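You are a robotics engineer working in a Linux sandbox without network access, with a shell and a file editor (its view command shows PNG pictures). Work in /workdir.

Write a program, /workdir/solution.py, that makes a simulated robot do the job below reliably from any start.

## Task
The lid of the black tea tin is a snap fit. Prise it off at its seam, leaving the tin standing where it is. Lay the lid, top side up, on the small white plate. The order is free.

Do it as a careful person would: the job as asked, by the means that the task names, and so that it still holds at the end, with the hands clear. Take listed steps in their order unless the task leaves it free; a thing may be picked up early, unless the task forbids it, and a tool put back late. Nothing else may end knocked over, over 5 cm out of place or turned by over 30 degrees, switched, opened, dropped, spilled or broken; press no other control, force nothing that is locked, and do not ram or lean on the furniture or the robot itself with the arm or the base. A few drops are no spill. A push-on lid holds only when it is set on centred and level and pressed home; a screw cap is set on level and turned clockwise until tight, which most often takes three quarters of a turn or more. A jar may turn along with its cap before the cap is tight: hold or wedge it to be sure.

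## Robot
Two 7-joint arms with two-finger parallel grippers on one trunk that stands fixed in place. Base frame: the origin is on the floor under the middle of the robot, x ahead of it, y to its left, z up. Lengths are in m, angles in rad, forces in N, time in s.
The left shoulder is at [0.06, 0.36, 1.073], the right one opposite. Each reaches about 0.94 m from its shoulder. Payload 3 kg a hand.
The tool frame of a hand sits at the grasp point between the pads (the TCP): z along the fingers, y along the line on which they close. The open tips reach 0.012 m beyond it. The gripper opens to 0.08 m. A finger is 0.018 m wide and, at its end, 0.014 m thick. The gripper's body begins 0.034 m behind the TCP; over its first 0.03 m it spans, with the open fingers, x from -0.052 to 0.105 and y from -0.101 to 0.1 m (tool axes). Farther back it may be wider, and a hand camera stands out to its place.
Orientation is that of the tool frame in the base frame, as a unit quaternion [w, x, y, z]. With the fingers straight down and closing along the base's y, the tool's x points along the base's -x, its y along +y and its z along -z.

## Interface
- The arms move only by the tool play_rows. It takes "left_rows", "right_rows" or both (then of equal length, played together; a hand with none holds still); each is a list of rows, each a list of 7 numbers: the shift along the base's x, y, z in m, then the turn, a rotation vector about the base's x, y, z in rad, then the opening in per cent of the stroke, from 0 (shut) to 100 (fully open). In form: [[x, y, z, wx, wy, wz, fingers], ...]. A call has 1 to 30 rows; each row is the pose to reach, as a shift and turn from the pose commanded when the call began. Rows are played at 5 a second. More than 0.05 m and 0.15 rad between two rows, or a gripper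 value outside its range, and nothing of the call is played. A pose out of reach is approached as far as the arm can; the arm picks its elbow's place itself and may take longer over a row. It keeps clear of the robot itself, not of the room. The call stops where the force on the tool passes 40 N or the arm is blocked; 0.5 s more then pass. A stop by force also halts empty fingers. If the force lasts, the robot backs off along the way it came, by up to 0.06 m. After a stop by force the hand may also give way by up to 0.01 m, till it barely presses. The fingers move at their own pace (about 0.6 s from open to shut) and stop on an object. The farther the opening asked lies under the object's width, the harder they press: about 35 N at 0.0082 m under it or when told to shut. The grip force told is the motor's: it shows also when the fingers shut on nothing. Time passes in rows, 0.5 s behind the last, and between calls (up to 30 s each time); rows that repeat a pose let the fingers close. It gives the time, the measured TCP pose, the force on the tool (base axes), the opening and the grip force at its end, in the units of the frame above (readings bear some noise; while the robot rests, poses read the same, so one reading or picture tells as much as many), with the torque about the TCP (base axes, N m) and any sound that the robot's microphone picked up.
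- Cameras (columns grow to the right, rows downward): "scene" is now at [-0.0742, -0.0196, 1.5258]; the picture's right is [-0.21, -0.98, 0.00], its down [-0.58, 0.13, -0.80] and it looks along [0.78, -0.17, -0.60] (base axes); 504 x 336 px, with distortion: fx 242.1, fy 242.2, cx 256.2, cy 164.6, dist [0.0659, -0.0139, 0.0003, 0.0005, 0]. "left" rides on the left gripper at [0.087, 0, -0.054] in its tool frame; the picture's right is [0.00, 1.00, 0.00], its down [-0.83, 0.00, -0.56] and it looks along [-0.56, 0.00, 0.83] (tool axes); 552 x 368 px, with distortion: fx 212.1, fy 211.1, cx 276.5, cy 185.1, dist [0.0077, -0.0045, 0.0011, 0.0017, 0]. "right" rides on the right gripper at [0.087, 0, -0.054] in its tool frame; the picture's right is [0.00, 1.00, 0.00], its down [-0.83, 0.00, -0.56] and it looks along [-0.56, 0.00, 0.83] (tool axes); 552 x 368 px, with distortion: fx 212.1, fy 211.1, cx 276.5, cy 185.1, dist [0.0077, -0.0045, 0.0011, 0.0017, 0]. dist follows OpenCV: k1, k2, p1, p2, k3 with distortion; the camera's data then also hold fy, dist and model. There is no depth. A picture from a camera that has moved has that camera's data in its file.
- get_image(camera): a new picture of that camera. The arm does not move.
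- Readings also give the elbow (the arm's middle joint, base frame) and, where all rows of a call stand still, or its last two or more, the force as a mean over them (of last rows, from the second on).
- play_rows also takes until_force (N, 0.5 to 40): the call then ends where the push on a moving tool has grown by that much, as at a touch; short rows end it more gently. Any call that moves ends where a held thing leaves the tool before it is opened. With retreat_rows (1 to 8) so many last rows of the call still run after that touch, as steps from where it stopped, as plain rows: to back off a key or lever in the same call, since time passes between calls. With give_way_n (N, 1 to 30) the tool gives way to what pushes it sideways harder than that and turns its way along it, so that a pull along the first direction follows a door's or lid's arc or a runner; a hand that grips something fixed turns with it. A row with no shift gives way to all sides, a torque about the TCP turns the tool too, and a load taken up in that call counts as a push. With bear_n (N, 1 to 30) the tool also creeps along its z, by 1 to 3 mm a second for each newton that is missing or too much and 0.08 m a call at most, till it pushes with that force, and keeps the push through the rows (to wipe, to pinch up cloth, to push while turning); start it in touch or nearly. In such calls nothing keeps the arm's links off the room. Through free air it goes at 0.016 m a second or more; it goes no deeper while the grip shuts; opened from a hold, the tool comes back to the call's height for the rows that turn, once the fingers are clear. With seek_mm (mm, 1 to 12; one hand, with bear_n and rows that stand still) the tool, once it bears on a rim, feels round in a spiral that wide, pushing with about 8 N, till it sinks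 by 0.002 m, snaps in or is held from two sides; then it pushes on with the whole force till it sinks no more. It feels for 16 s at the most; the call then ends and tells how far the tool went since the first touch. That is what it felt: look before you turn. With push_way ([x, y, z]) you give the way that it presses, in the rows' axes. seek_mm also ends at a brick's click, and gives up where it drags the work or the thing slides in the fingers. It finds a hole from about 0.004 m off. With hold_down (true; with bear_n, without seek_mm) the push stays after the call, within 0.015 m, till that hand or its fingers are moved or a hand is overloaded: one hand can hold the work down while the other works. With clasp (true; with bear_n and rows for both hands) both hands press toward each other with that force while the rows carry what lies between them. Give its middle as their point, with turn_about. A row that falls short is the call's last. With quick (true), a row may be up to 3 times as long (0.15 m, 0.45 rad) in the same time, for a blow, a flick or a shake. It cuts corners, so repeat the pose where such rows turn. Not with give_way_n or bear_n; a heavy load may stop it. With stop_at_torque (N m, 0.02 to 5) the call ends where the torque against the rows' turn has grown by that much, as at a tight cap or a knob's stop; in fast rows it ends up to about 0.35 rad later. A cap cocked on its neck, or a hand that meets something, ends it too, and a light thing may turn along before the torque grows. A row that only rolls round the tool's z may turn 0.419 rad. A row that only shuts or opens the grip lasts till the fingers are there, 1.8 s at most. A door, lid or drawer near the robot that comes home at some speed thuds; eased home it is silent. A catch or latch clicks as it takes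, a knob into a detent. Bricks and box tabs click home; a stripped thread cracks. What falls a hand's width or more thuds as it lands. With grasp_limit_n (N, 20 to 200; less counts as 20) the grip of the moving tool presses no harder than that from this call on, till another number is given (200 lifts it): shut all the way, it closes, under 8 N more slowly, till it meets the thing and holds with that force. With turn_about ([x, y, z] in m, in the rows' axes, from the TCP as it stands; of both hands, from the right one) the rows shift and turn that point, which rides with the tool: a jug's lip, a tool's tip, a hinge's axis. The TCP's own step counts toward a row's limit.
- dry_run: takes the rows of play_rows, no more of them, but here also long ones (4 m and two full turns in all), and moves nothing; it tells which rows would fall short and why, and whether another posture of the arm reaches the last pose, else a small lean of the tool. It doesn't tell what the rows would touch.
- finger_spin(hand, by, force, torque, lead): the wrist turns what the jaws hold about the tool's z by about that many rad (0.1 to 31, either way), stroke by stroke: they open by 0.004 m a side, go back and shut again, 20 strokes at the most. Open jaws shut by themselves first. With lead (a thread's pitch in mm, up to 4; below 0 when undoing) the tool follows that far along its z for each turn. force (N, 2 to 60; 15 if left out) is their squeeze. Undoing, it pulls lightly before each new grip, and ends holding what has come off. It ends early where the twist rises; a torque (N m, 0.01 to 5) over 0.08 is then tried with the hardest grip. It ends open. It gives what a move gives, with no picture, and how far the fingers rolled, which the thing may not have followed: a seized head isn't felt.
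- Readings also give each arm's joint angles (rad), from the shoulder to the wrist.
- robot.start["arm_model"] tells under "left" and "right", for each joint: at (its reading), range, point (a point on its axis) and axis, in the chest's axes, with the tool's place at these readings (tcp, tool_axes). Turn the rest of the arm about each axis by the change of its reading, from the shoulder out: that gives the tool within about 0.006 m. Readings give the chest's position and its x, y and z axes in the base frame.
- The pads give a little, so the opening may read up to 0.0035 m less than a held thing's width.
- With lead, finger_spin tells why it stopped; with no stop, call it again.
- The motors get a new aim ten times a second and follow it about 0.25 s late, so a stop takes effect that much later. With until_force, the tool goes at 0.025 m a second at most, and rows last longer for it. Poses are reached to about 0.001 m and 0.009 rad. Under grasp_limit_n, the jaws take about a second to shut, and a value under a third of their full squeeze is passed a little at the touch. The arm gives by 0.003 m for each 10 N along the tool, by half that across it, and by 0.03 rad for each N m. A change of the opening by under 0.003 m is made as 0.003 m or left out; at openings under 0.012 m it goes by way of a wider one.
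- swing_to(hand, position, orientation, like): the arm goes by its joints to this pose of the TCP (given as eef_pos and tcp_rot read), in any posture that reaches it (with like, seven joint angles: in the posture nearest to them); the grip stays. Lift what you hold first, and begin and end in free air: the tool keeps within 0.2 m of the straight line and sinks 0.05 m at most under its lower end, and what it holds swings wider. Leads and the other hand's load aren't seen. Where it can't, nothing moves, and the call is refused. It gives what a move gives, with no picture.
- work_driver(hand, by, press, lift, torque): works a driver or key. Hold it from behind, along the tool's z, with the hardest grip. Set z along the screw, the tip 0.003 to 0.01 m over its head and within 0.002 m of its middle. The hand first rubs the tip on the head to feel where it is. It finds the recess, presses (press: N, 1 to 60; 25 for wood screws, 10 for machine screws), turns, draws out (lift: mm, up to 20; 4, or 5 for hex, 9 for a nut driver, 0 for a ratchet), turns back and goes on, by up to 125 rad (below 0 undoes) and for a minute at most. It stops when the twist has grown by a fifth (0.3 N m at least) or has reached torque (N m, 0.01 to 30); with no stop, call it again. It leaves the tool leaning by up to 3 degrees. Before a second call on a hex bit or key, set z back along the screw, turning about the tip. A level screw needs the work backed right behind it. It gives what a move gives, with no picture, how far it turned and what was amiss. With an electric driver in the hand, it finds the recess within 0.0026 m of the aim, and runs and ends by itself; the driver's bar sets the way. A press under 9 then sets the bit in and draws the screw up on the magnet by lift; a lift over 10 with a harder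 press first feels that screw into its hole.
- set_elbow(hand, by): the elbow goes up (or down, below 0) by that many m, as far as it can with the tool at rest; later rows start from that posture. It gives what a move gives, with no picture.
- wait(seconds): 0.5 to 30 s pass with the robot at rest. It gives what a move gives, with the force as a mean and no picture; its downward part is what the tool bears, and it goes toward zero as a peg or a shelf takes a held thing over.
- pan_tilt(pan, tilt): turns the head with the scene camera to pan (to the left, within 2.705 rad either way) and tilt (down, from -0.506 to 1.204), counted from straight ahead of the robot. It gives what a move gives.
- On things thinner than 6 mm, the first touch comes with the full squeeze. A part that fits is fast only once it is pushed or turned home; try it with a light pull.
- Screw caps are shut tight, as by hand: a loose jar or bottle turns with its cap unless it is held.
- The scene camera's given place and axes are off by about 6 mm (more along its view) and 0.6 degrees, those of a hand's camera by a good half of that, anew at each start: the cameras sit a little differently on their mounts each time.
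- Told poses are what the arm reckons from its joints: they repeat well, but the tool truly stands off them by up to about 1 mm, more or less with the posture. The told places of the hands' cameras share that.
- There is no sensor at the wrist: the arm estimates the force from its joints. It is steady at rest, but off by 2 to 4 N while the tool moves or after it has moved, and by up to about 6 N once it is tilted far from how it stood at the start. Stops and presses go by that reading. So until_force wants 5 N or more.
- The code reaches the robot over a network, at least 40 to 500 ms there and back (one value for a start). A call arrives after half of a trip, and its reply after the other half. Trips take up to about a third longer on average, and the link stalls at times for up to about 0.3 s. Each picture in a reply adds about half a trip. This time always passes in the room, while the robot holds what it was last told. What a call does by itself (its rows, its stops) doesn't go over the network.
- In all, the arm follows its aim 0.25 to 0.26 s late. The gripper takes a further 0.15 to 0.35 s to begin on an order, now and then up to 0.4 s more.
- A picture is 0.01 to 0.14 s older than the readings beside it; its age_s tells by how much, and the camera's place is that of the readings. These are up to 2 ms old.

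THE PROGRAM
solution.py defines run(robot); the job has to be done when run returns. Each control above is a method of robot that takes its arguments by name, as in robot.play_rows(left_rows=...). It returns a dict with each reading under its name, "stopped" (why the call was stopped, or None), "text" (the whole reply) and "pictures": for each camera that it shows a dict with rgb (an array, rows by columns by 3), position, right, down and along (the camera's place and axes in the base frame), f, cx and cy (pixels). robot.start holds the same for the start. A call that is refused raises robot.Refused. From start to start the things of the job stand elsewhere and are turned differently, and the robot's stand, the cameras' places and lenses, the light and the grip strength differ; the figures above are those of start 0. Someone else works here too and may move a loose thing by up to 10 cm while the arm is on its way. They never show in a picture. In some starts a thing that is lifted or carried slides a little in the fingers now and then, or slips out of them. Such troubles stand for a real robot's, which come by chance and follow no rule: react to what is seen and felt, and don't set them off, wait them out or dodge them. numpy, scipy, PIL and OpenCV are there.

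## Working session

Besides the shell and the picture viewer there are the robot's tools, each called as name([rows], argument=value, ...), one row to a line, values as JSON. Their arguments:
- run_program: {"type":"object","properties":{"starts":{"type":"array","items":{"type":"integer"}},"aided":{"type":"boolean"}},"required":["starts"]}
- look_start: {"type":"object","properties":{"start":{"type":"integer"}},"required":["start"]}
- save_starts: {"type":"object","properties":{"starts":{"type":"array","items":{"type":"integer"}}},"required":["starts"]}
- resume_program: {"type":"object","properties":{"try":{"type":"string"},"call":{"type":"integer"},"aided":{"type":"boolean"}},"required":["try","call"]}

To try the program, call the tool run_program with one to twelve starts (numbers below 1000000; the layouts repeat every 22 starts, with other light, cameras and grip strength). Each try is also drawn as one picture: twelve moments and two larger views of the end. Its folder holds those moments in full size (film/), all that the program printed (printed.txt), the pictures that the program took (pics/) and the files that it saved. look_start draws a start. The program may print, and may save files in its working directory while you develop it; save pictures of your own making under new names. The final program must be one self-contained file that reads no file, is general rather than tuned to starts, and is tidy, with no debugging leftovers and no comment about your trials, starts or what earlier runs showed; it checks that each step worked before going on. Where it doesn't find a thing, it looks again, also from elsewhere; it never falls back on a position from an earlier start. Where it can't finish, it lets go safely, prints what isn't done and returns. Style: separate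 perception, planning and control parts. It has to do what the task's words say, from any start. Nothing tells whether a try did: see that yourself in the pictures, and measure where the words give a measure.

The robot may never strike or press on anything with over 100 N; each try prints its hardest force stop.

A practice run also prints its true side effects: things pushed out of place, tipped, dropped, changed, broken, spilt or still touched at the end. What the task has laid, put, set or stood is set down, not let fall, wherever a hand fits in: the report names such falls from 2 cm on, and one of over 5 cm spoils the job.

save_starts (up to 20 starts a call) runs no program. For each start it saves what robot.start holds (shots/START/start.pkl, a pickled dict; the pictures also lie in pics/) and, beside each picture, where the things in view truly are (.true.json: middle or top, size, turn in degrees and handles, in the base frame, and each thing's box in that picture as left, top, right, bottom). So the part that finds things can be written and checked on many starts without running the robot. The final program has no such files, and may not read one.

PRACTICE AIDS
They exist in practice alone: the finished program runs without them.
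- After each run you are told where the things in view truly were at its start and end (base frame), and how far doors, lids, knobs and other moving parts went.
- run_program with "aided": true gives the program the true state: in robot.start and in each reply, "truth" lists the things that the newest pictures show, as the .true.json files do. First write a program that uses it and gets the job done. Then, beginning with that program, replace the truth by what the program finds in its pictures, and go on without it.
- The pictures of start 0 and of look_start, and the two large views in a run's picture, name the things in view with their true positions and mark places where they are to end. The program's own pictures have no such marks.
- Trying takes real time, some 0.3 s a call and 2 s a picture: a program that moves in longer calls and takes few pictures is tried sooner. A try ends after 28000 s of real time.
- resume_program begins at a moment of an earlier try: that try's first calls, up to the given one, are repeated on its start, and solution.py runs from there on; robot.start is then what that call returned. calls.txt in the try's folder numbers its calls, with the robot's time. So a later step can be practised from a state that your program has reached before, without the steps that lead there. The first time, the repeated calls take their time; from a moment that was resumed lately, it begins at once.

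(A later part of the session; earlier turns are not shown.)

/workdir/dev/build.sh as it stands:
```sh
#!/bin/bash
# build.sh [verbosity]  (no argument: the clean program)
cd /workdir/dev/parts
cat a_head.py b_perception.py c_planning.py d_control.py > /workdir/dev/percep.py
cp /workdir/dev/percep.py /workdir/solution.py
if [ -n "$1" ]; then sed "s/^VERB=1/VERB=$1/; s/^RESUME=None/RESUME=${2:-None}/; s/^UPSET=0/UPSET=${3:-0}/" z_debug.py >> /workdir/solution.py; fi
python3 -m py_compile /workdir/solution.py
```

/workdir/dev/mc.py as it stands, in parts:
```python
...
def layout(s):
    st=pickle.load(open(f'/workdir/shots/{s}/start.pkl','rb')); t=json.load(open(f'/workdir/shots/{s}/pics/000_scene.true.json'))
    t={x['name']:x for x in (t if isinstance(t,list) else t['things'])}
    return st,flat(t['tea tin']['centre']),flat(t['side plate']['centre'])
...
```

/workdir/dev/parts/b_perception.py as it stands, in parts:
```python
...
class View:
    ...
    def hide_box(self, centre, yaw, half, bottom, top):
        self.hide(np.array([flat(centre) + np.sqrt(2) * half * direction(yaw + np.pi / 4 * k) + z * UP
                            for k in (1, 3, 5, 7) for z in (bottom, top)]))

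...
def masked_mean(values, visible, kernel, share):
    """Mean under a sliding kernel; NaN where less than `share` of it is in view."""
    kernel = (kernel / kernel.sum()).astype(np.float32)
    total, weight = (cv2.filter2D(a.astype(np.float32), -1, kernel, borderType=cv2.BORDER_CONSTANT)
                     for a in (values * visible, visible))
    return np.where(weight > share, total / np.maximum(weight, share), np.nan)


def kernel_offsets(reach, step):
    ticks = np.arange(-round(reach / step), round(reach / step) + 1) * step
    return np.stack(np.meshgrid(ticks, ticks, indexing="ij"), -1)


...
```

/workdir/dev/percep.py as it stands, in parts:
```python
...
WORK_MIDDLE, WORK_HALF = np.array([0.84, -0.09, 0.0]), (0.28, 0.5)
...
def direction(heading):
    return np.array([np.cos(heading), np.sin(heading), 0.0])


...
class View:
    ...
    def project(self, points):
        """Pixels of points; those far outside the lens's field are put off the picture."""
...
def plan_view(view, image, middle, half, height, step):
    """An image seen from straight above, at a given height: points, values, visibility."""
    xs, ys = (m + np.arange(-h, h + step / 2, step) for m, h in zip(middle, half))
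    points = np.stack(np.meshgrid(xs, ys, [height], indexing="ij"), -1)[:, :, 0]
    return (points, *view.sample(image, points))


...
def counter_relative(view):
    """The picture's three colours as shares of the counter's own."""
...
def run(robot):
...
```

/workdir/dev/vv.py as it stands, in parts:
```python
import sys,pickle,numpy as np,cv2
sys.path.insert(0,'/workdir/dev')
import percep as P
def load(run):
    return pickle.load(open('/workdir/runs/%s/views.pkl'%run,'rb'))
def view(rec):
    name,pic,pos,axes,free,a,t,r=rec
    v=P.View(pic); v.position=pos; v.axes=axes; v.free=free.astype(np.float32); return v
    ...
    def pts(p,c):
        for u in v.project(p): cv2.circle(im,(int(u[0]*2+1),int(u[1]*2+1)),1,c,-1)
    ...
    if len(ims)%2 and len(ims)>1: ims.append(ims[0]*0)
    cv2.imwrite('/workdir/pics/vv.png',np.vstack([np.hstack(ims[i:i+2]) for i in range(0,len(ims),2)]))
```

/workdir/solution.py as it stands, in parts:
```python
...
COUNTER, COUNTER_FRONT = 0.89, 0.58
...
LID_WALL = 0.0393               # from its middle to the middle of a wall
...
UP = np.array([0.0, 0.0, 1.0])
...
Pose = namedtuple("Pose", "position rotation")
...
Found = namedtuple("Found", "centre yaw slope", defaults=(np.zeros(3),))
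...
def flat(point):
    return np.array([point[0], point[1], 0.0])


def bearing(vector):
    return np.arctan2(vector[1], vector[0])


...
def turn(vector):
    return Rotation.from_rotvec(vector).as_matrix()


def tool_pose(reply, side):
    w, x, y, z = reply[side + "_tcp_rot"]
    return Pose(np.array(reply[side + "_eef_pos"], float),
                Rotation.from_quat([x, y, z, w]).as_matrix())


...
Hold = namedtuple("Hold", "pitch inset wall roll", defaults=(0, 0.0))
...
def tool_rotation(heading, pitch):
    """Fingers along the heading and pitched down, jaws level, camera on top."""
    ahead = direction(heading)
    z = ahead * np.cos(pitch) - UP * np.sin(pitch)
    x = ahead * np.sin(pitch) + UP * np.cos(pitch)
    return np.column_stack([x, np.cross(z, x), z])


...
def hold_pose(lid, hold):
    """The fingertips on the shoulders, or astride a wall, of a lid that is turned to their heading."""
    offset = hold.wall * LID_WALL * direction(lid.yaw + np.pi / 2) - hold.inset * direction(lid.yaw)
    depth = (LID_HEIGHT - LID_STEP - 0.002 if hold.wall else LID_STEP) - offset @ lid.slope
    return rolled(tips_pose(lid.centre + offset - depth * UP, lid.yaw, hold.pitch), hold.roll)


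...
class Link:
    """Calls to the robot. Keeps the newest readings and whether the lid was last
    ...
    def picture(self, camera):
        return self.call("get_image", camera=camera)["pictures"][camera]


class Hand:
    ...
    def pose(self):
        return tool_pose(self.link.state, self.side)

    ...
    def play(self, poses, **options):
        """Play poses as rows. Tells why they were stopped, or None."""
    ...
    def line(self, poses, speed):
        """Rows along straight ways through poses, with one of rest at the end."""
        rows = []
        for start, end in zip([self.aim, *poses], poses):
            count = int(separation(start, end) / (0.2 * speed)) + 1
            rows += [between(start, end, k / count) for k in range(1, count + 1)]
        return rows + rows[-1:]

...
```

```bash
cd /workdir && grep "stage\|followed\|!!\|touch " runs/074_start36/log.txt | cut -c1-150 | sed -n '14,36p'; echo 27;  awk '/#137 stage/{f=1} /#176 stage/{f=0} f' runs/074_start27/log.txt | grep -v "settle\|side plate"| cut -c1-160; awk '/#96 stage/{f=1} /#121 stage/{f=0} f' runs/074_start27/log.txt | grep "jaws\|touch " | cut -c1-160
```

```text
#124 stage slide left heading -21 pitch 55 side_up inside t272 lid(808 62 890-908 y-139 t180)
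  #131 touch True tipz 0.8932 F [-1.6 -1.8  1.7] lid(807 62 890-908 y-139 t180)
  #132 followed z0.9081 o0.0 F [-1.  -3.   6.6] lid(837 96 890-908 y-129 t180) sid(694 209 890-910 y129 t0) sw0.09 q6 0.21
#141 stage slide left heading -18 pitch 80 side_up inside t322 lid(837 96 890-908 y-129 t180)
  #146 touch True tipz 0.8932 F [-1.2 -1.4  1.9] lid(838 98 890-908 y-129 t180)
  #147 followed z0.9066 o0.0 F [-0.2 -4.4  6.2] lid(851 145 890-908 y-129 t180) sid(694 209 890-910 y129 t0) sw0.03 q6 1.00
#156 stage slide left heading -15 pitch 80 side_up inside t365 lid(851 145 890-908 y-129 t180)
  #161 touch True tipz 0.8932 F [ 0.3 -0.9  0.6] lid(850 146 890-908 y-129 t180)
  #162 followed z0.9066 o0.0 F [-0.1 -3.5  4.6] lid(864 190 890-908 y-129 t180) sid(694 209 890-910 y129 t0) sw0.06 q6 1.03
#171 stage slide left heading -11 pitch 80 side_up inside t407 lid(864 190 890-908 y-129 t180)
  #176 touch True tipz 0.8933 F [-0.3 -1.7  1.9] lid(865 192 890-908 y-128 t180)
  #177 followed z0.9064 o0.0 F [ 0.4 -2.4  9.4] lid(850 276 890-908 y-114 t180) sid(694 209 890-910 y129 t0) sw0.05 q6 0.84
#186 stage slide left heading -5 pitch 80 side_up inside t451 lid(850 278 890-908 y-113 t180)
  #191 touch True tipz 0.8932 F [-0.6 -0.5  2.5] lid(850 278 890-908 y-113 t180)
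  #192 followed z0.9018 o0.0 F [ 0.  -0.9  1.9] lid(852 329 854-923 y-107 t147) sid(694 209 890-910 y129 t0) sw0.02 q6 0.89
#215 stage slide left heading -2 pitch 80 side_up inside t523 lid(852 329 854-923 y-107 t147)
  #220 touch False tipz 0.8903 F [-1.  -0.4  3.6] lid(852 329 854-922 y-107 t148)
  #220 !! Trouble ('the lid was not felt where it was seen',)
#247 stage slide left heading -2 pitch 80 side_up inside t595 lid(852 329 854-922 y-107 t147)
  #252 touch False tipz 0.8878 F [-0.7  0.4  2.1] lid(852 329 854-922 y-107 t147)
  #252 !! Trouble ('the lid was not felt where it was seen',)
#275 stage slide left heading -2 pitch 80 side_up inside t662 lid(852 329 854-922 y-106 t148)
  #280 touch False tipz 0.8901 F [-1.4 -0.6  3.1] lid(852 329 854-922 y-106 t148)
27
#137 stage flip right heading -51 pitch 70 side_up inside t302 lid(897 -238 890-908 y-50 t180)
  #140 v22 find lid camz 1.04: err -3.1 2.0 yaw -0.8
  #141 jaws 30 right o24.5 g0 z1.0096 ez0.1 ey-0.4>-0.4 Fz-0.5 lid(897 -238 890-908 y-50 t180)
  #144 touch False tipz 0.9010 F [-0.8 -0.9  2.3] lid(897 -238 890-908 y-50 t180)
  #145 jaws 0 right o2.9 g29 z0.9095 ez0.0 ey-0.3>-0.3 Fz2.3 lid(896 -239 890-909 y-50 t179)
  #147 followed z0.9515 o2.5 F [-1.7 -2.7  0.7] lid(869 -416 903-987 y-41 t85) sid(789 239 890-910 y-178 t0) sw0.11 q6 0.70
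  #148 t336 play_rows ['stopped in row 15 (right hand): the force on the tool changed by as much as was asked; the commanded pose now '] lid(869 -417 890-973 y-
  #148 touch True tipz 0.9267 F [-3.1 -2.1  2.4] lid(869 -417 890-973 y-42 t85)
  #150 jaws 50 right o39.6 g0 z0.9347 ez11.7 ey-1.5>-1.1 Fz0.2 lid(852 -402 889-976 y-45 t75)
  #151 jaws 50 right o39.6 g0 z0.9108 ez-0.2 ey-0.2>-0.2 Fz0.5 lid(852 -402 889-976 y-45 t75)
  #154 jaws 100 right o79.6 g0 z1.2000 ez0.0 ey-0.2>-0.3 Fz0.5 lid(852 -402 889-976 y-45 t75)
  #161 v24 find lid camz 1.28: err 41.5 -36.6 yaw 10.1
#161 stage feel right heading -5 pitch 70 side_up None t367 lid(852 -402 889-976 y-45 t75)
  #163 jaws 0 right o0.0 g23 z1.1998 ez-0.2 ey-0.3>-0.3 Fz-0.4 lid(852 -402 889-976 y-45 t75)
  #166 t387 play_rows ['stopped in row 30 (right hand): the force on the tool changed by as much as was asked; the commanded pose now '] lid(901 -438 890-908 y1
  #166 touch True tipz 0.8921 F [ 0.1 -0.9  1.3] lid(901 -438 890-908 y145 t180)
  #169 jaws 100 right o79.9 g0 z1.1996 ez-0.4 ey-0.3>-0.3 Fz0.1 lid(901 -438 890-908 y145 t180)
  #176 v26 find lid camz 1.28: err -6.2 -0.7 yaw -0.7
  #101 jaws 30 right o24.1 g0 z1.0097 ez0.2 ey-0.4>-0.3 Fz0.5 lid(747 58 890-908 y167 t180)
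  #104 touch False tipz 0.9009 F [0.3 0.  0. ] lid(747 58 890-908 y167 t180)
  #105 jaws 0 right o2.9 g29 z0.9095 ez0.0 ey0.3>0.4 Fz0.1 lid(746 57 890-909 y166 t179)
  #108 touch True tipz 0.9261 F [-0.7 -3.   2.3] lid(868 -262 890-973 y-51 t86)
  #110 jaws 50 right o40.3 g0 z0.9346 ez11.6 ey0.4>-0.0 Fz-0.9 lid(897 -238 890-908 y-50 t180)
  #111 jaws 50 right o40.3 g0 z0.9110 ez-0.0 ey0.4>0.4 Fz0.1 lid(897 -238 890-908 y-50 t180)
  #114 jaws 100 right o79.9 g0 z1.1998 ez-0.2 ey0.7>0.6 Fz-0.4 lid(897 -238 890-908 y-50 t180)
```

```bash
cd /workdir && OMP_NUM_THREADS=1 python3 - <<'E'
import sys; sys.path.insert(0,'/workdir/dev')
import numpy as np,cv2
from vv import *
def crop(run,i,z=3,h=60):
    V=load(run); r=V[i]; v=view(r); t=r[6]; c=v.project(np.array(t['centre'])); im=np.ascontiguousarray(r[1]['rgb'][...,::-1]).astype(np.uint8)
    im=cv2.getRectSubPix(im,(2*h,2*h),(float(c[0]),float(c[1]))); im=cv2.resize(im,(330,330),interpolation=cv2.INTER_CUBIC); cv2.putText(im,'%s v%d'%(run[-2:],i),(4,16),0,.55,(0,255,255),2); return im
V=load('074_start28'); print([(i,r[0][:3],round(r[2][2],2)) for i,r in enumerate(V[:30])])
ims=[crop('074_start33',17,h=45),crop('074_start33',21,h=100),crop('074_start33',22,h=130)]
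L=[i for i,r in enumerate(V[:60]) if i>11 and r[0]=='lid' and r[7] is not None][:2]
ims+=[crop('074_start28',i,h=60) for i in L]
cv2.imwrite('/workdir/pics/vv.png',np.hstack(ims))
E
```

```text
[(0, 'sid', np.float64(1.27)), (1, 'lid', np.float64(1.27)), (2, 'lid', np.float64(1.29)), (3, 'lid', np.float64(1.14)), (4, 'lid', np.float64(1.06)), (5, 'lid', np.float64(1.06)), (6, 'sid', np.float64(1.27)), (7, 'lid', np.float64(1.27)), (8, 'lid', np.float64(1.3)), (9, 'lid', np.float64(1.17)), (10, 'lid', np.float64(1.13)), (11, 'sid', np.float64(1.27)), (12, 'lid', np.float64(1.27)), (13, 'lid', np.float64(1.27)), (14, 'sid', np.float64(1.27)), (15, 'lid', np.float64(1.27)), (16, 'lid', np.float64(1.27)), (17, 'lid', np.float64(1.27)), (18, 'lid', np.float64(1.3)), (19, 'lid', np.float64(1.18)), (20, 'lid', np.float64(1.14)), (21, 'sid', np.float64(1.27)), (22, 'lid', np.float64(1.27)), (23, 'lid', np.float64(1.27)), (24, 'lid', np.float64(1.27)), (25, 'sid', np.float64(1.27)), (26, 'lid', np.float64(1.27)), (27, 'lid', np.float64(1.27)), (28, 'lid', np.float64(1.3)), (29, 'lid', np.float64(1.18))]
```

View /workdir/pics/vv.png

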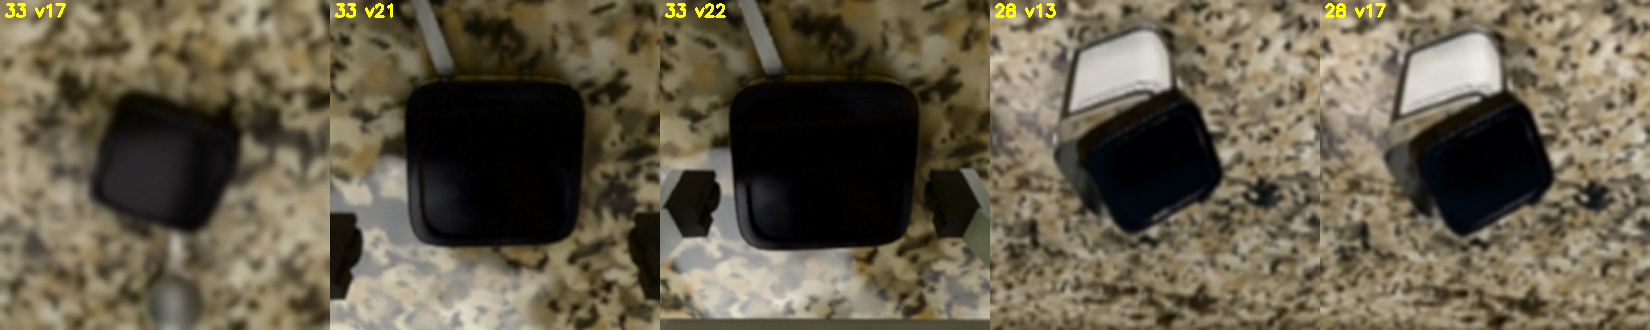

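```bash
cd /workdir && for f in runs/074_*/log.txt; do awk -v n=$f '/stage flip/{f=1} /stage (feel|carry|slide|nudge)/{f=0} f&&/touch True/{t=$0} f&&/jaws 50/&&t{print substr(n,15,2),substr(t,index(t,"tipz")),"=>",$7,$8,$10,$11,$12,$13,$14,$15; t=""}' $f; done | cut -c1-170; python3 - <<'E'
import json,glob
for s in range(22):
    t=json.load(open(f'/workdir/shots/{s}/pics/000_scene.true.json')); t={x['name']:x for x in (t if isinstance(t,list) else t['things'])}
    sp=t.get('table spoon'); print(s,[k for k in t if k not in('lid','tea tin','side plate','table spoon') and 'range' not in k and 'drawer' not in k],sp and (sp['centre'][:2],sp.get('size')),end=' | ')
E
```

```text
23 tipz 0.9276 F [-2.5 -3.  -4.6] lid(874 -244 890-974 y161 t83) => z0.9306 ez7.6 Fz-3.7 lid(852 -229 886-972 y153 t50)
26 tipz 0.9267 F [-1.1 -0.3 -2.4] lid(846 117 890-974 y105 t79) => z0.9251 ez2.1 Fz-2.8 lid(819 114 890-958 y96 t43)
27 tipz 0.9261 F [-0.7 -3.   2.3] lid(868 -262 890-973 y-51 t86) => z0.9346 ez11.6 Fz-0.9 lid(897 -238 890-908 y-50 t180)
27 tipz 0.9267 F [-3.1 -2.1  2.4] lid(869 -417 890-973 y-42 t85) => z0.9347 ez11.7 Fz0.2 lid(852 -402 889-976 y-45 t75)
27 tipz 0.9279 F [-2.3 -2.6  2.7] lid(868 -459 890-974 y52 t83) => z0.9320 ez9.0 Fz1.1 lid(850 -441 888-970 y54 t51)
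28 tipz 0.9280 F [ 2.5  1.  -0.3] lid(833 -287 890-974 y-21 t83) => z0.9312 ez8.2 Fz-2.2 lid(812 -271 886-972 y-29 t51)
29 tipz 0.9263 F [ 0.  -0.3  0.9] lid(837 -116 890-974 y170 t83) => z0.9334 ez10.4 Fz-0.6 lid(814 -111 889-968 y-178 t54)
32 tipz 0.9268 F [ 1.5 -0.3  3.8] lid(762 113 890-973 y14 t84) => z0.9277 ez4.7 Fz0.0 lid(733 107 890-962 y10 t47)
33 tipz 0.9291 F [1.7 0.8 1.2] lid(829 -372 892-975 y-123 t87) => z0.9317 ez8.7 Fz-0.1 lid(808 -362 889-969 y-104 t50)
35 tipz 0.9278 F [-2.6 -2.5  1.8] lid(758 -26 890-973 y-5 t83) => z0.9295 ez6.5 Fz2.1 lid(731 -19 886-971 y-11 t49)
40 tipz 0.9273 F [2.8 3.2 1.1] lid(839 115 890-973 y17 t83) => z0.9323 ez9.3 Fz-0.6 lid(811 112 887-972 y13 t52)
41 tipz 0.9274 F [ 1.3 -1.2 -0.1] lid(800 -56 890-973 y93 t83) => z0.9348 ez11.8 Fz-1.3 lid(777 -58 890-973 y93 t70)
42 tipz 0.9271 F [0.9 0.3 1.8] lid(767 -73 890-973 y-154 t83) => z0.9354 ez12.4 Fz1.0 lid(755 -54 890-972 y-155 t68)
0 [] ([0.64, -0.402], [0.034, 0.178, 0.01]) | 1 [] ([0.639, -0.302], [0.034, 0.178, 0.01]) | 2 [] ([0.736, -0.402], [0.034, 0.178, 0.01]) | 3 [] ([0.802, -0.226], [0.034, 0.178, 0.01]) | 4 [] ([0.802, -0.192], [0.034, 0.178, 0.01]) | 5 [] ([0.706, -0.352], [0.034, 0.178, 0.01]) | 6 [] ([0.802, -0.196], [0.034, 0.178, 0.01]) | 7 [] None | 8 [] ([0.802, -0.304], [0.034, 0.178, 0.01]) | 9 [] None | 10 [] ([0.802, -0.174], [0.034, 0.178, 0.01]) | 11 [] None | 12 [] None | 13 [] None | 14 [] ([0.802, -0.321], [0.034, 0.178, 0.01]) | 15 [] None | 16 [] None | 17 [] ([0.802, -0.51], [0.034, 0.178, 0.01]) | 18 [] None | 19 [] ([0.698, -0.352], [0.034, 0.178, 0.01]) | 20 [] None | 21 [] None | 
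```

```bash
cd /workdir && dev/build.sh && cat >> solution.py <<'E'

def run(robot):
    np.set_printoptions(precision=4,suppress=True)
    s=robot.start; P0=tool_pose(s,'right'); print([l for l in s['text'].split('\n') if l.startswith('stop')], P0.position)
    class H(Hand):
        def __init__(s,link): s.link,s.side=link,'right'; s.aim,s.jaws=s.pose,0.
    link=Link(robot); h=H(link); L=next(t for t in s['truth'] if t['name']=='lid')
    hd=bearing(P0.rotation[:,2]); level=tool_rotation(hd,np.radians(13)); axis=level[:,1]
    pinch=hold_pose(Found(np.zeros(3),0.),Hold(np.radians(70),.011,1,np.pi)); fe=pinch.rotation.T@(np.array([LID_WALL,0,0])-pinch.position); print('far edge',fe)
    foot=flat(P0.position+level@fe)+COUNTER*UP; stand=Pose(foot-level@fe,level)
    for a in (.1,.2,.3,.4,.5,.6):
        p=Pose(foot+turn(a*axis)@(stand.position-foot)-.001*UP,turn(-.3*a*axis)@level); r=h.play(h.line([p],.015)); st=link.state; L=next((t for t in st['truth'] if t['name']=='lid'),L)
        print(a,r,'aim',p.position,'pitch %.0f'%np.degrees(np.arcsin(-p.rotation[2,2])),'err',(h.pose.position-p.position)*1000,'rot %.3f'%Rotation.from_matrix(h.pose.rotation@p.rotation.T).magnitude(),st['right_wrist_force'],st['right_torque'],L['tilt'],L['centre'],[l[:100] for l in st['text'].split('\n') if not l.startswith(('left','right','chest','head p','clock'))])
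    link.picture('right'); link.picture('scene')
E
```

```text
(no output)
```

resume_program(try="074_start27", call=108, aided=true)

```text
start 27: the program ran to its end; ended at 238 s after 8 calls; force stops 0; side effects: tea tin/cap is still touched; picture: runs/075_start27/film.png
truly, at the start (base frame, m): tea tin middle [0.727, -0.117, 0.946], turned 135.0 degrees; lid middle [0.727, -0.117, 0.997], turned 135.0 degrees; side plate middle [0.789, 0.239, 0.9], turned -178.0 degrees; table spoon middle [0.706, -0.352, 0.895], turned -90.0 degrees; gas range oven dial middle [0.555, 0.447, 0.803], turned to 0.0 degrees (shut 0.0, open 260.0)
truly, at the end (base frame, m): tea tin middle [0.727, -0.118, 0.946], turned 136.0 degrees; lid middle [0.852, -0.276, 0.933], turned -52.0 degrees; side plate middle [0.789, 0.239, 0.9], turned -178.0 degrees; table spoon middle [0.706, -0.352, 0.895], turned -90.0 degrees; pot cabinet drawer middle [0.762, -0.118, 0.762], slid to 0.0 (shut 0.0, open 0.39)
truly, parts that move: gas range oven dial turns from 0 (shut) to 260 (open) degrees: 0 at the start, 0 to 0 on the way, 0 at the end; pot cabinet drawer slides from 0 (shut) to 390 (open) mm: 0 at the start, 0 to 0 on the way, 0 at the end
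["stopped in row 15 (right hand): the force on the tool changed by as much as was asked; the commanded pose now lies on the row's line, as far along as the tool got"] [ 0.8821 -0.3005  0.9376]
far edge [-0.0431 -0.0393  0.0168]
0.1 None aim [ 0.8786 -0.3033  0.9339] pitch 15 err [1.334  1.8447 3.6193] rot 0.010 [2.7, -1.9, 7.8] [0.51, 0.17, 0.18] 87 [0.867, -0.263, 0.931] []
0.2 None aim [ 0.8751 -0.3061  0.9325] pitch 16 err [1.8806 2.419  4.9639] rot 0.013 [3.5, -0.1, 8.7] [0.68, 0.15, 0.18] 89 [0.864, -0.265, 0.931] []
0.3 None aim [ 0.8718 -0.3088  0.9308] pitch 18 err [2.2055 2.7954 6.7435] rot 0.019 [4.7, 0.3, 10.8] [0.63, -0.02, 0.3] 90 [0.861, -0.267, 0.931] []
0.4 None aim [ 0.8686 -0.3113  0.9286] pitch 20 err [2.7753 2.9469 8.7403] rot 0.023 [5.6, 1.0, 13.1] [0.9, -0.1, 0.29] 87 [0.858, -0.27, 0.932] []
0.5 None aim [ 0.8656 -0.3137  0.926 ] pitch 22 err [ 2.2585  1.9482 10.5323] rot 0.029 [3.9, 0.6, 16.5] [1.06, 0.06, 0.32] 82 [0.856, -0.272, 0.932] []
0.6 None aim [ 0.8629 -0.316   0.923 ] pitch 23 err [ 1.0252 -0.4247 10.0937] rot 0.021 [0.6, -3.1, 18.1] [0.83, 0.2, 0.41] 75 [0.852, -0.276, 0.933] []
```

```bash
cd /workdir && python3 - <<'E'
s=open('solution.py').read()
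s=s.replace("r=h.play(h.line([p],.015));","r=h.play(h.line([p],.015),grasp_limit_n=20);").replace("'aim',p.position,","'g',st['right_grasp_force'],").replace("[l[:100] for l in st['text'].split('\\n') if not l.startswith(('left','right','chest','head p','clock'))]","''")
s=s.replace("    link.picture('right'); link.picture('scene')\n","")
open('solution.py','w').write(s)
E
```

```text
(no output)
```

resume_program(try="074_start27", call=108, aided=true)

```text
start 27: the program ran to its end; ended at 239 s after 6 calls; force stops 0; side effects: tea tin/cap is still touched; picture: runs/076_start27/film.png
truly, at the start (base frame, m): tea tin middle [0.727, -0.117, 0.946], turned 135.0 degrees; lid middle [0.727, -0.117, 0.997], turned 135.0 degrees; side plate middle [0.789, 0.239, 0.9], turned -178.0 degrees; table spoon middle [0.706, -0.352, 0.895], turned -90.0 degrees; gas range oven dial middle [0.555, 0.447, 0.803], turned to 0.0 degrees (shut 0.0, open 260.0)
truly, at the end (base frame, m): tea tin middle [0.727, -0.118, 0.946], turned 136.0 degrees; lid middle [0.853, -0.277, 0.931], turned -52.0 degrees; side plate middle [0.789, 0.239, 0.9], turned -178.0 degrees; table spoon middle [0.706, -0.352, 0.895], turned -90.0 degrees; pot cabinet drawer middle [0.762, -0.118, 0.762], slid to 0.0 (shut 0.0, open 0.39)
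truly, parts that move: gas range oven dial turns from 0 (shut) to 260 (open) degrees: 0 at the start, 0 to 0 on the way, 0 at the end; pot cabinet drawer slides from 0 (shut) to 390 (open) mm: 0 at the start, 0 to 0 on the way, 0 at the end
["stopped in row 15 (right hand): the force on the tool changed by as much as was asked; the commanded pose now lies on the row's line, as far along as the tool got"] [ 0.8821 -0.3005  0.9376]
far edge [-0.0431 -0.0393  0.0168]
0.1 None g 17.8 pitch 15 err [1.534  1.5447 3.5193] rot 0.013 [3.1, -2.4, 8.0] [0.32, 0.01, 0.42] 86 [0.867, -0.263, 0.931] 
0.2 None g 17.8 pitch 16 err [1.7806 1.519  4.3639] rot 0.016 [3.6, -1.4, 8.2] [0.68, 0.12, 0.34] 82 [0.865, -0.265, 0.932] 
0.3 None g 18.5 pitch 18 err [1.6055 1.0954 5.0435] rot 0.016 [2.4, -0.8, 9.3] [0.63, 0.02, 0.38] 77 [0.862, -0.268, 0.932] 
0.4 None g 18.3 pitch 20 err [1.0753 0.2469 5.4403] rot 0.015 [0.8, -0.8, 8.7] [0.73, 0.05, 0.27] 71 [0.859, -0.271, 0.932] 
0.5 None g 19.2 pitch 22 err [ 0.0585 -1.2518  5.2323] rot 0.012 [0.3, -1.8, 9.7] [0.8, 0.17, 0.41] 65 [0.855, -0.274, 0.932] 
0.6 None g 17.5 pitch 23 err [ 0.0252 -1.7247  4.7937] rot 0.011 [-0.1, -4.1, 11.2] [0.47, 0.17, 0.39] 59 [0.853, -0.277, 0.931]
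```

```bash
cd /workdir && dev/build.sh && cat > dev/t31.py <<'E'
import sys,glob,pickle,re; sys.path.insert(0,'/workdir/dev')
import numpy as np, cv2, percep as P
from vv import load, view
ims=[]
for run in ('071_start24','071_start25','071_start30','071_start31','071_start42','071_start22','071_start37','074_start33'):
    V=load(run); r=V[1]; v=view(r); mid=np.array([.8,-.27,0])
    ch=[P.plan_view(v,v.rgb[...,k],mid,(.24,.25),P.COUNTER+.004,.002)[1] for k in(2,1,0)]
    im=np.dstack(ch).astype(np.uint8)
    R,G,B=P.counter_relative(v); w=P.plan_view(v,np.log(B.clip(.15)/R.clip(.15)),mid,(.24,.25),P.COUNTER+.004,.002)[1]
    w=cv2.cvtColor((128+w*200).clip(0,255).astype(np.uint8),cv2.COLOR_GRAY2BGR)
    ims.append(np.vstack([im,w]))
cv2.imwrite('/workdir/pics/vv.png',np.vstack([np.hstack(ims[:4]),np.hstack(ims[4:])]))
E
OMP_NUM_THREADS=1 python3 dev/t31.py
```

```text
(no output)
```

View /workdir/pics/vv.png

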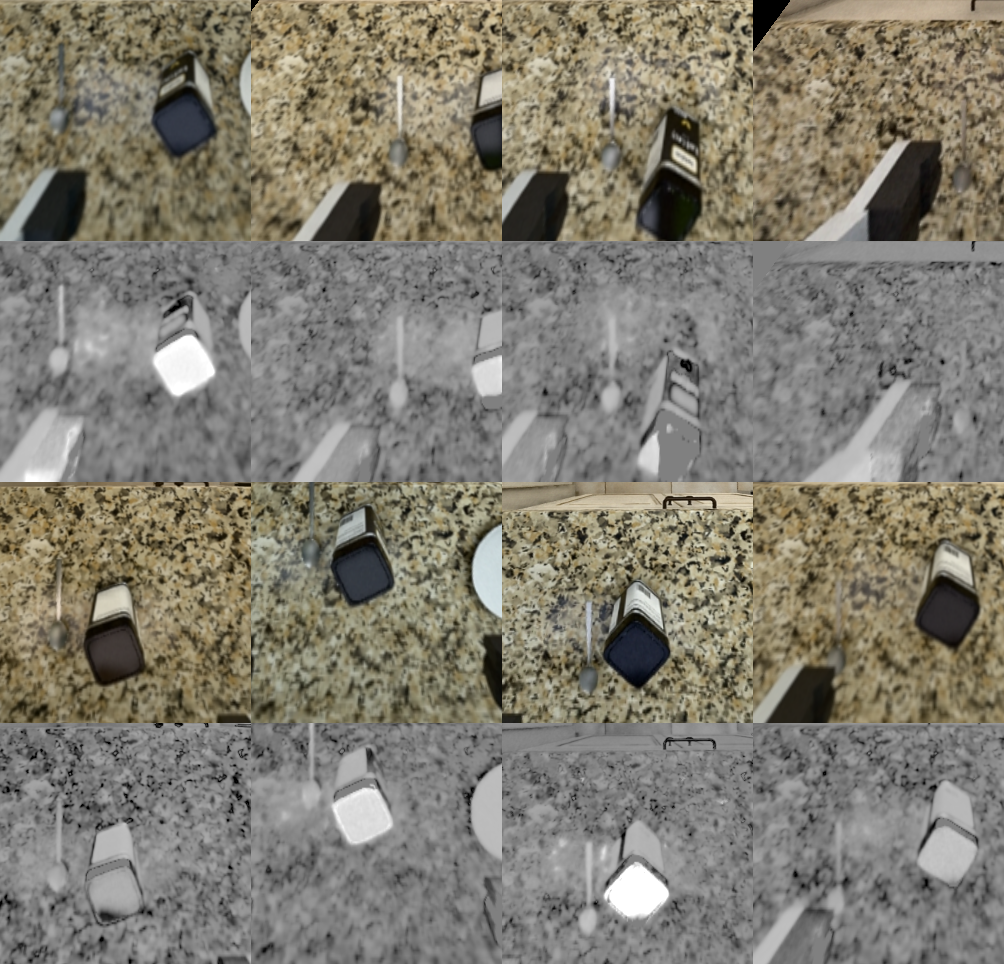

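```bash
cd /workdir && cat >> dev/parts/b_perception.py <<'E'


def cutlery_scores(view, step=0.002):
    red, _, blue = counter_relative(view).clip(0.15)
    points, grey, visible = plan_view(view, np.log(blue / red), WORK_MIDDLE, WORK_HALF, COUNTER + 0.004, step)
    offsets, out = kernel_offsets(0.056, step), []
    for heading in np.arange(0, np.pi, np.pi / 36):
        along, across = (offsets @ direction(heading + k * np.pi / 2)[:2] for k in (0, 1))
        left, strip, right = (masked_mean(grey, visible, (abs(along) < 0.05) & (abs(across - aside) < 0.0035), 0.9)
                              for aside in (-0.011, 0, 0.011))
        out.append(np.nan_to_num(strip - np.maximum(left, right)))
    return points, np.array(out)
E
dev/build.sh; cat > dev/t32.py <<'E'
import sys,glob,pickle,re,json,time; sys.path.insert(0,'/workdir/dev')
import numpy as np, cv2, percep as P
from vv import load, view
from mc import layout
from multiprocessing import Pool
SP={0:(.64,-.402),1:(.639,-.302),2:(.736,-.402),3:(.802,-.226),4:(.802,-.192),5:(.706,-.352),6:(.802,-.196),8:(.802,-.304),9:(.852,-.103),10:(.802,-.174),11:(.846,-.352),14:(.802,-.321),15:(.89,-.352),17:(.802,-.51),19:(.698,-.352),20:(.802,-.405)}
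def f(run):
    s=int(run.split('start')[1])%22; _,tin,plate=layout(s); V=load(run); o=[]
    for r in V[:2]:
        v=view(r); v.hide_box(tin,0,.055,P.COUNTER,P.TIN_TOP); v.hide_box(plate,0,.105,P.COUNTER,P.PLATE_RIM)
        t0=time.time(); pts,S=P.cutlery_scores(v); S=S.max(0); ok=(pts[...,0]>.6)&(pts[...,0]<1.0)&(pts[...,1]<plate[1]); S=S*ok
        near=np.zeros_like(ok)
        if s in SP: near=(abs(pts[...,0]-SP[s][0])<.14)&(abs(pts[...,1]-SP[s][1])<.03)
        k=np.unravel_index((S*~near).argmax(),S.shape)
        o.append('%.2f/%.2f'%((S*near).max(),S[k])+('@%.2f,%.2f'%tuple(pts[k][:2]) if S[k]>.09 else ''))
    return '%d%s '%(s,'s' if s in SP else '')+' '.join(o)
runs=[d.split('/')[3] for d in sorted(glob.glob('/workdir/runs/0[47][1349]_start*/views.pkl')) if d.split('/')[3][:3] in('041','049','071','073')]
with Pool(2) as p: print(' | '.join(sorted(p.map(f,runs),key=lambda x:int(re.match(r'\d+',x)[0]))))
E
time OMP_NUM_THREADS=1 python3 dev/t32.py
```

```text
0s 0.00/0.12@0.66,-0.16 0.23/0.09 | 0s 0.00/0.09@0.66,-0.16 0.28/0.08 | 1s 0.07/0.12@0.66,-0.06 0.24/0.13@0.63,0.15 | 1s 0.06/0.10@0.82,-0.27 0.21/0.13@0.62,0.15 | 2s 0.24/0.10@0.62,-0.15 0.26/0.08 | 2s 0.17/0.10@0.61,-0.17 0.26/0.10@0.60,-0.17 | 2s 0.23/0.10@0.62,-0.15 0.26/0.08 | 2s 0.17/0.10@0.60,-0.09 0.27/0.10@0.71,-0.44 | 3s 0.05/0.10@0.75,0.13 0.16/0.10@0.60,0.14 | 3s 0.07/0.11@0.80,0.09 0.20/0.10@0.63,0.11 | 3s 0.06/0.10@0.77,0.13 0.16/0.10@0.76,0.13 | 4s 0.17/0.13@0.71,0.08 0.07/0.11@0.62,0.11 | 5s 0.07/0.12@0.70,0.09 0.33/0.11@0.64,0.06 | 5s 0.06/0.12@0.70,0.09 0.32/0.11@0.64,0.06 | 6s 0.12/0.08 0.12/0.10@0.64,0.07 | 6s 0.11/0.08 0.12/0.10@0.64,0.07 | 7 0.00/0.08 0.00/0.11@0.69,-0.08 | 7 0.00/0.09 0.00/0.11@0.70,-0.08 | 8s 0.21/0.11@0.73,-0.03 0.21/0.11@0.64,0.06 | 8s 0.21/0.11@0.72,-0.03 0.17/0.11@0.63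,0.11 | 9s 0.20/0.11@0.87,-0.27 0.09/0.08 | 9s 0.20/0.11@0.87,-0.27 0.08/0.08 | 10s 0.15/0.12@0.71,0.08 0.10/0.12@0.71,-0.03 | 10s 0.15/0.12@0.71,0.08 0.10/0.12@0.72,-0.03 | 11s 0.06/0.11@0.62,-0.05 0.16/0.11@0.69,-0.23 | 11s 0.06/0.11@0.62,-0.05 0.16/0.10@0.69,-0.23 | 12 0.00/0.20@0.89,-0.35 0.00/0.09 | 12 0.00/0.20@0.89,-0.35 0.00/0.08 | 13 0.00/0.15@0.73,-0.04 0.00/0.24@0.87,-0.35 | 13 0.00/0.16@0.73,-0.04 0.00/0.25@0.87,-0.35 | 14s 0.23/0.10@0.64,0.02 0.19/0.10@0.76,0.08 | 14s 0.21/0.10@0.64,0.02 0.19/0.10@0.76,0.08 | 15s 0.07/0.12@0.75,-0.02 0.11/0.10@0.69,0.07 | 15s 0.07/0.11@0.75,-0.02 0.17/0.10@0.96,-0.42 | 16 0.00/0.13@0.82,-0.22 0.00/0.31@0.76,-0.42 | 16 0.00/0.14@0.82,-0.22 0.00/0.31@0.76,-0.42 | 17s 0.15/0.09 0.14/0.07 | 17s 0.15/0.09 0.15/0.07 | 18 0.00/0.09@0.72,0.02 0.00/0.17@0.95,-0.30 | 18 0.00/0.10@0.81,0.14 0.00/0.16@0.95,-0.30 | 19s 0.08/0.10@0.72,-0.03 0.19/0.09@0.64,0.06 | 19s 0.08/0.10@0.72,-0.03 0.19/0.09@0.64,0.06 | 20s 0.00/0.11@0.72,-0.03 0.19/0.14@0.70,-0.03 | 20s 0.00/0.13@0.72,-0.03 0.22/0.17@0.71,-0.03 | 20s 0.00/0.13@0.72,-0.03 0.22/0.17@0.71,-0.03 | 20s 0.00/0.13@0.72,-0.03 0.23/0.18@0.71,-0.03 | 21 0.00/0.17@0.90,-0.35 0.00/0.17@0.90,-0.35 | 21 0.00/0.17@0.90,-0.35 0.00/0.17@0.90,-0.35
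real	1m32.583s
user	2m56.929s
sys	0m1.285s
```

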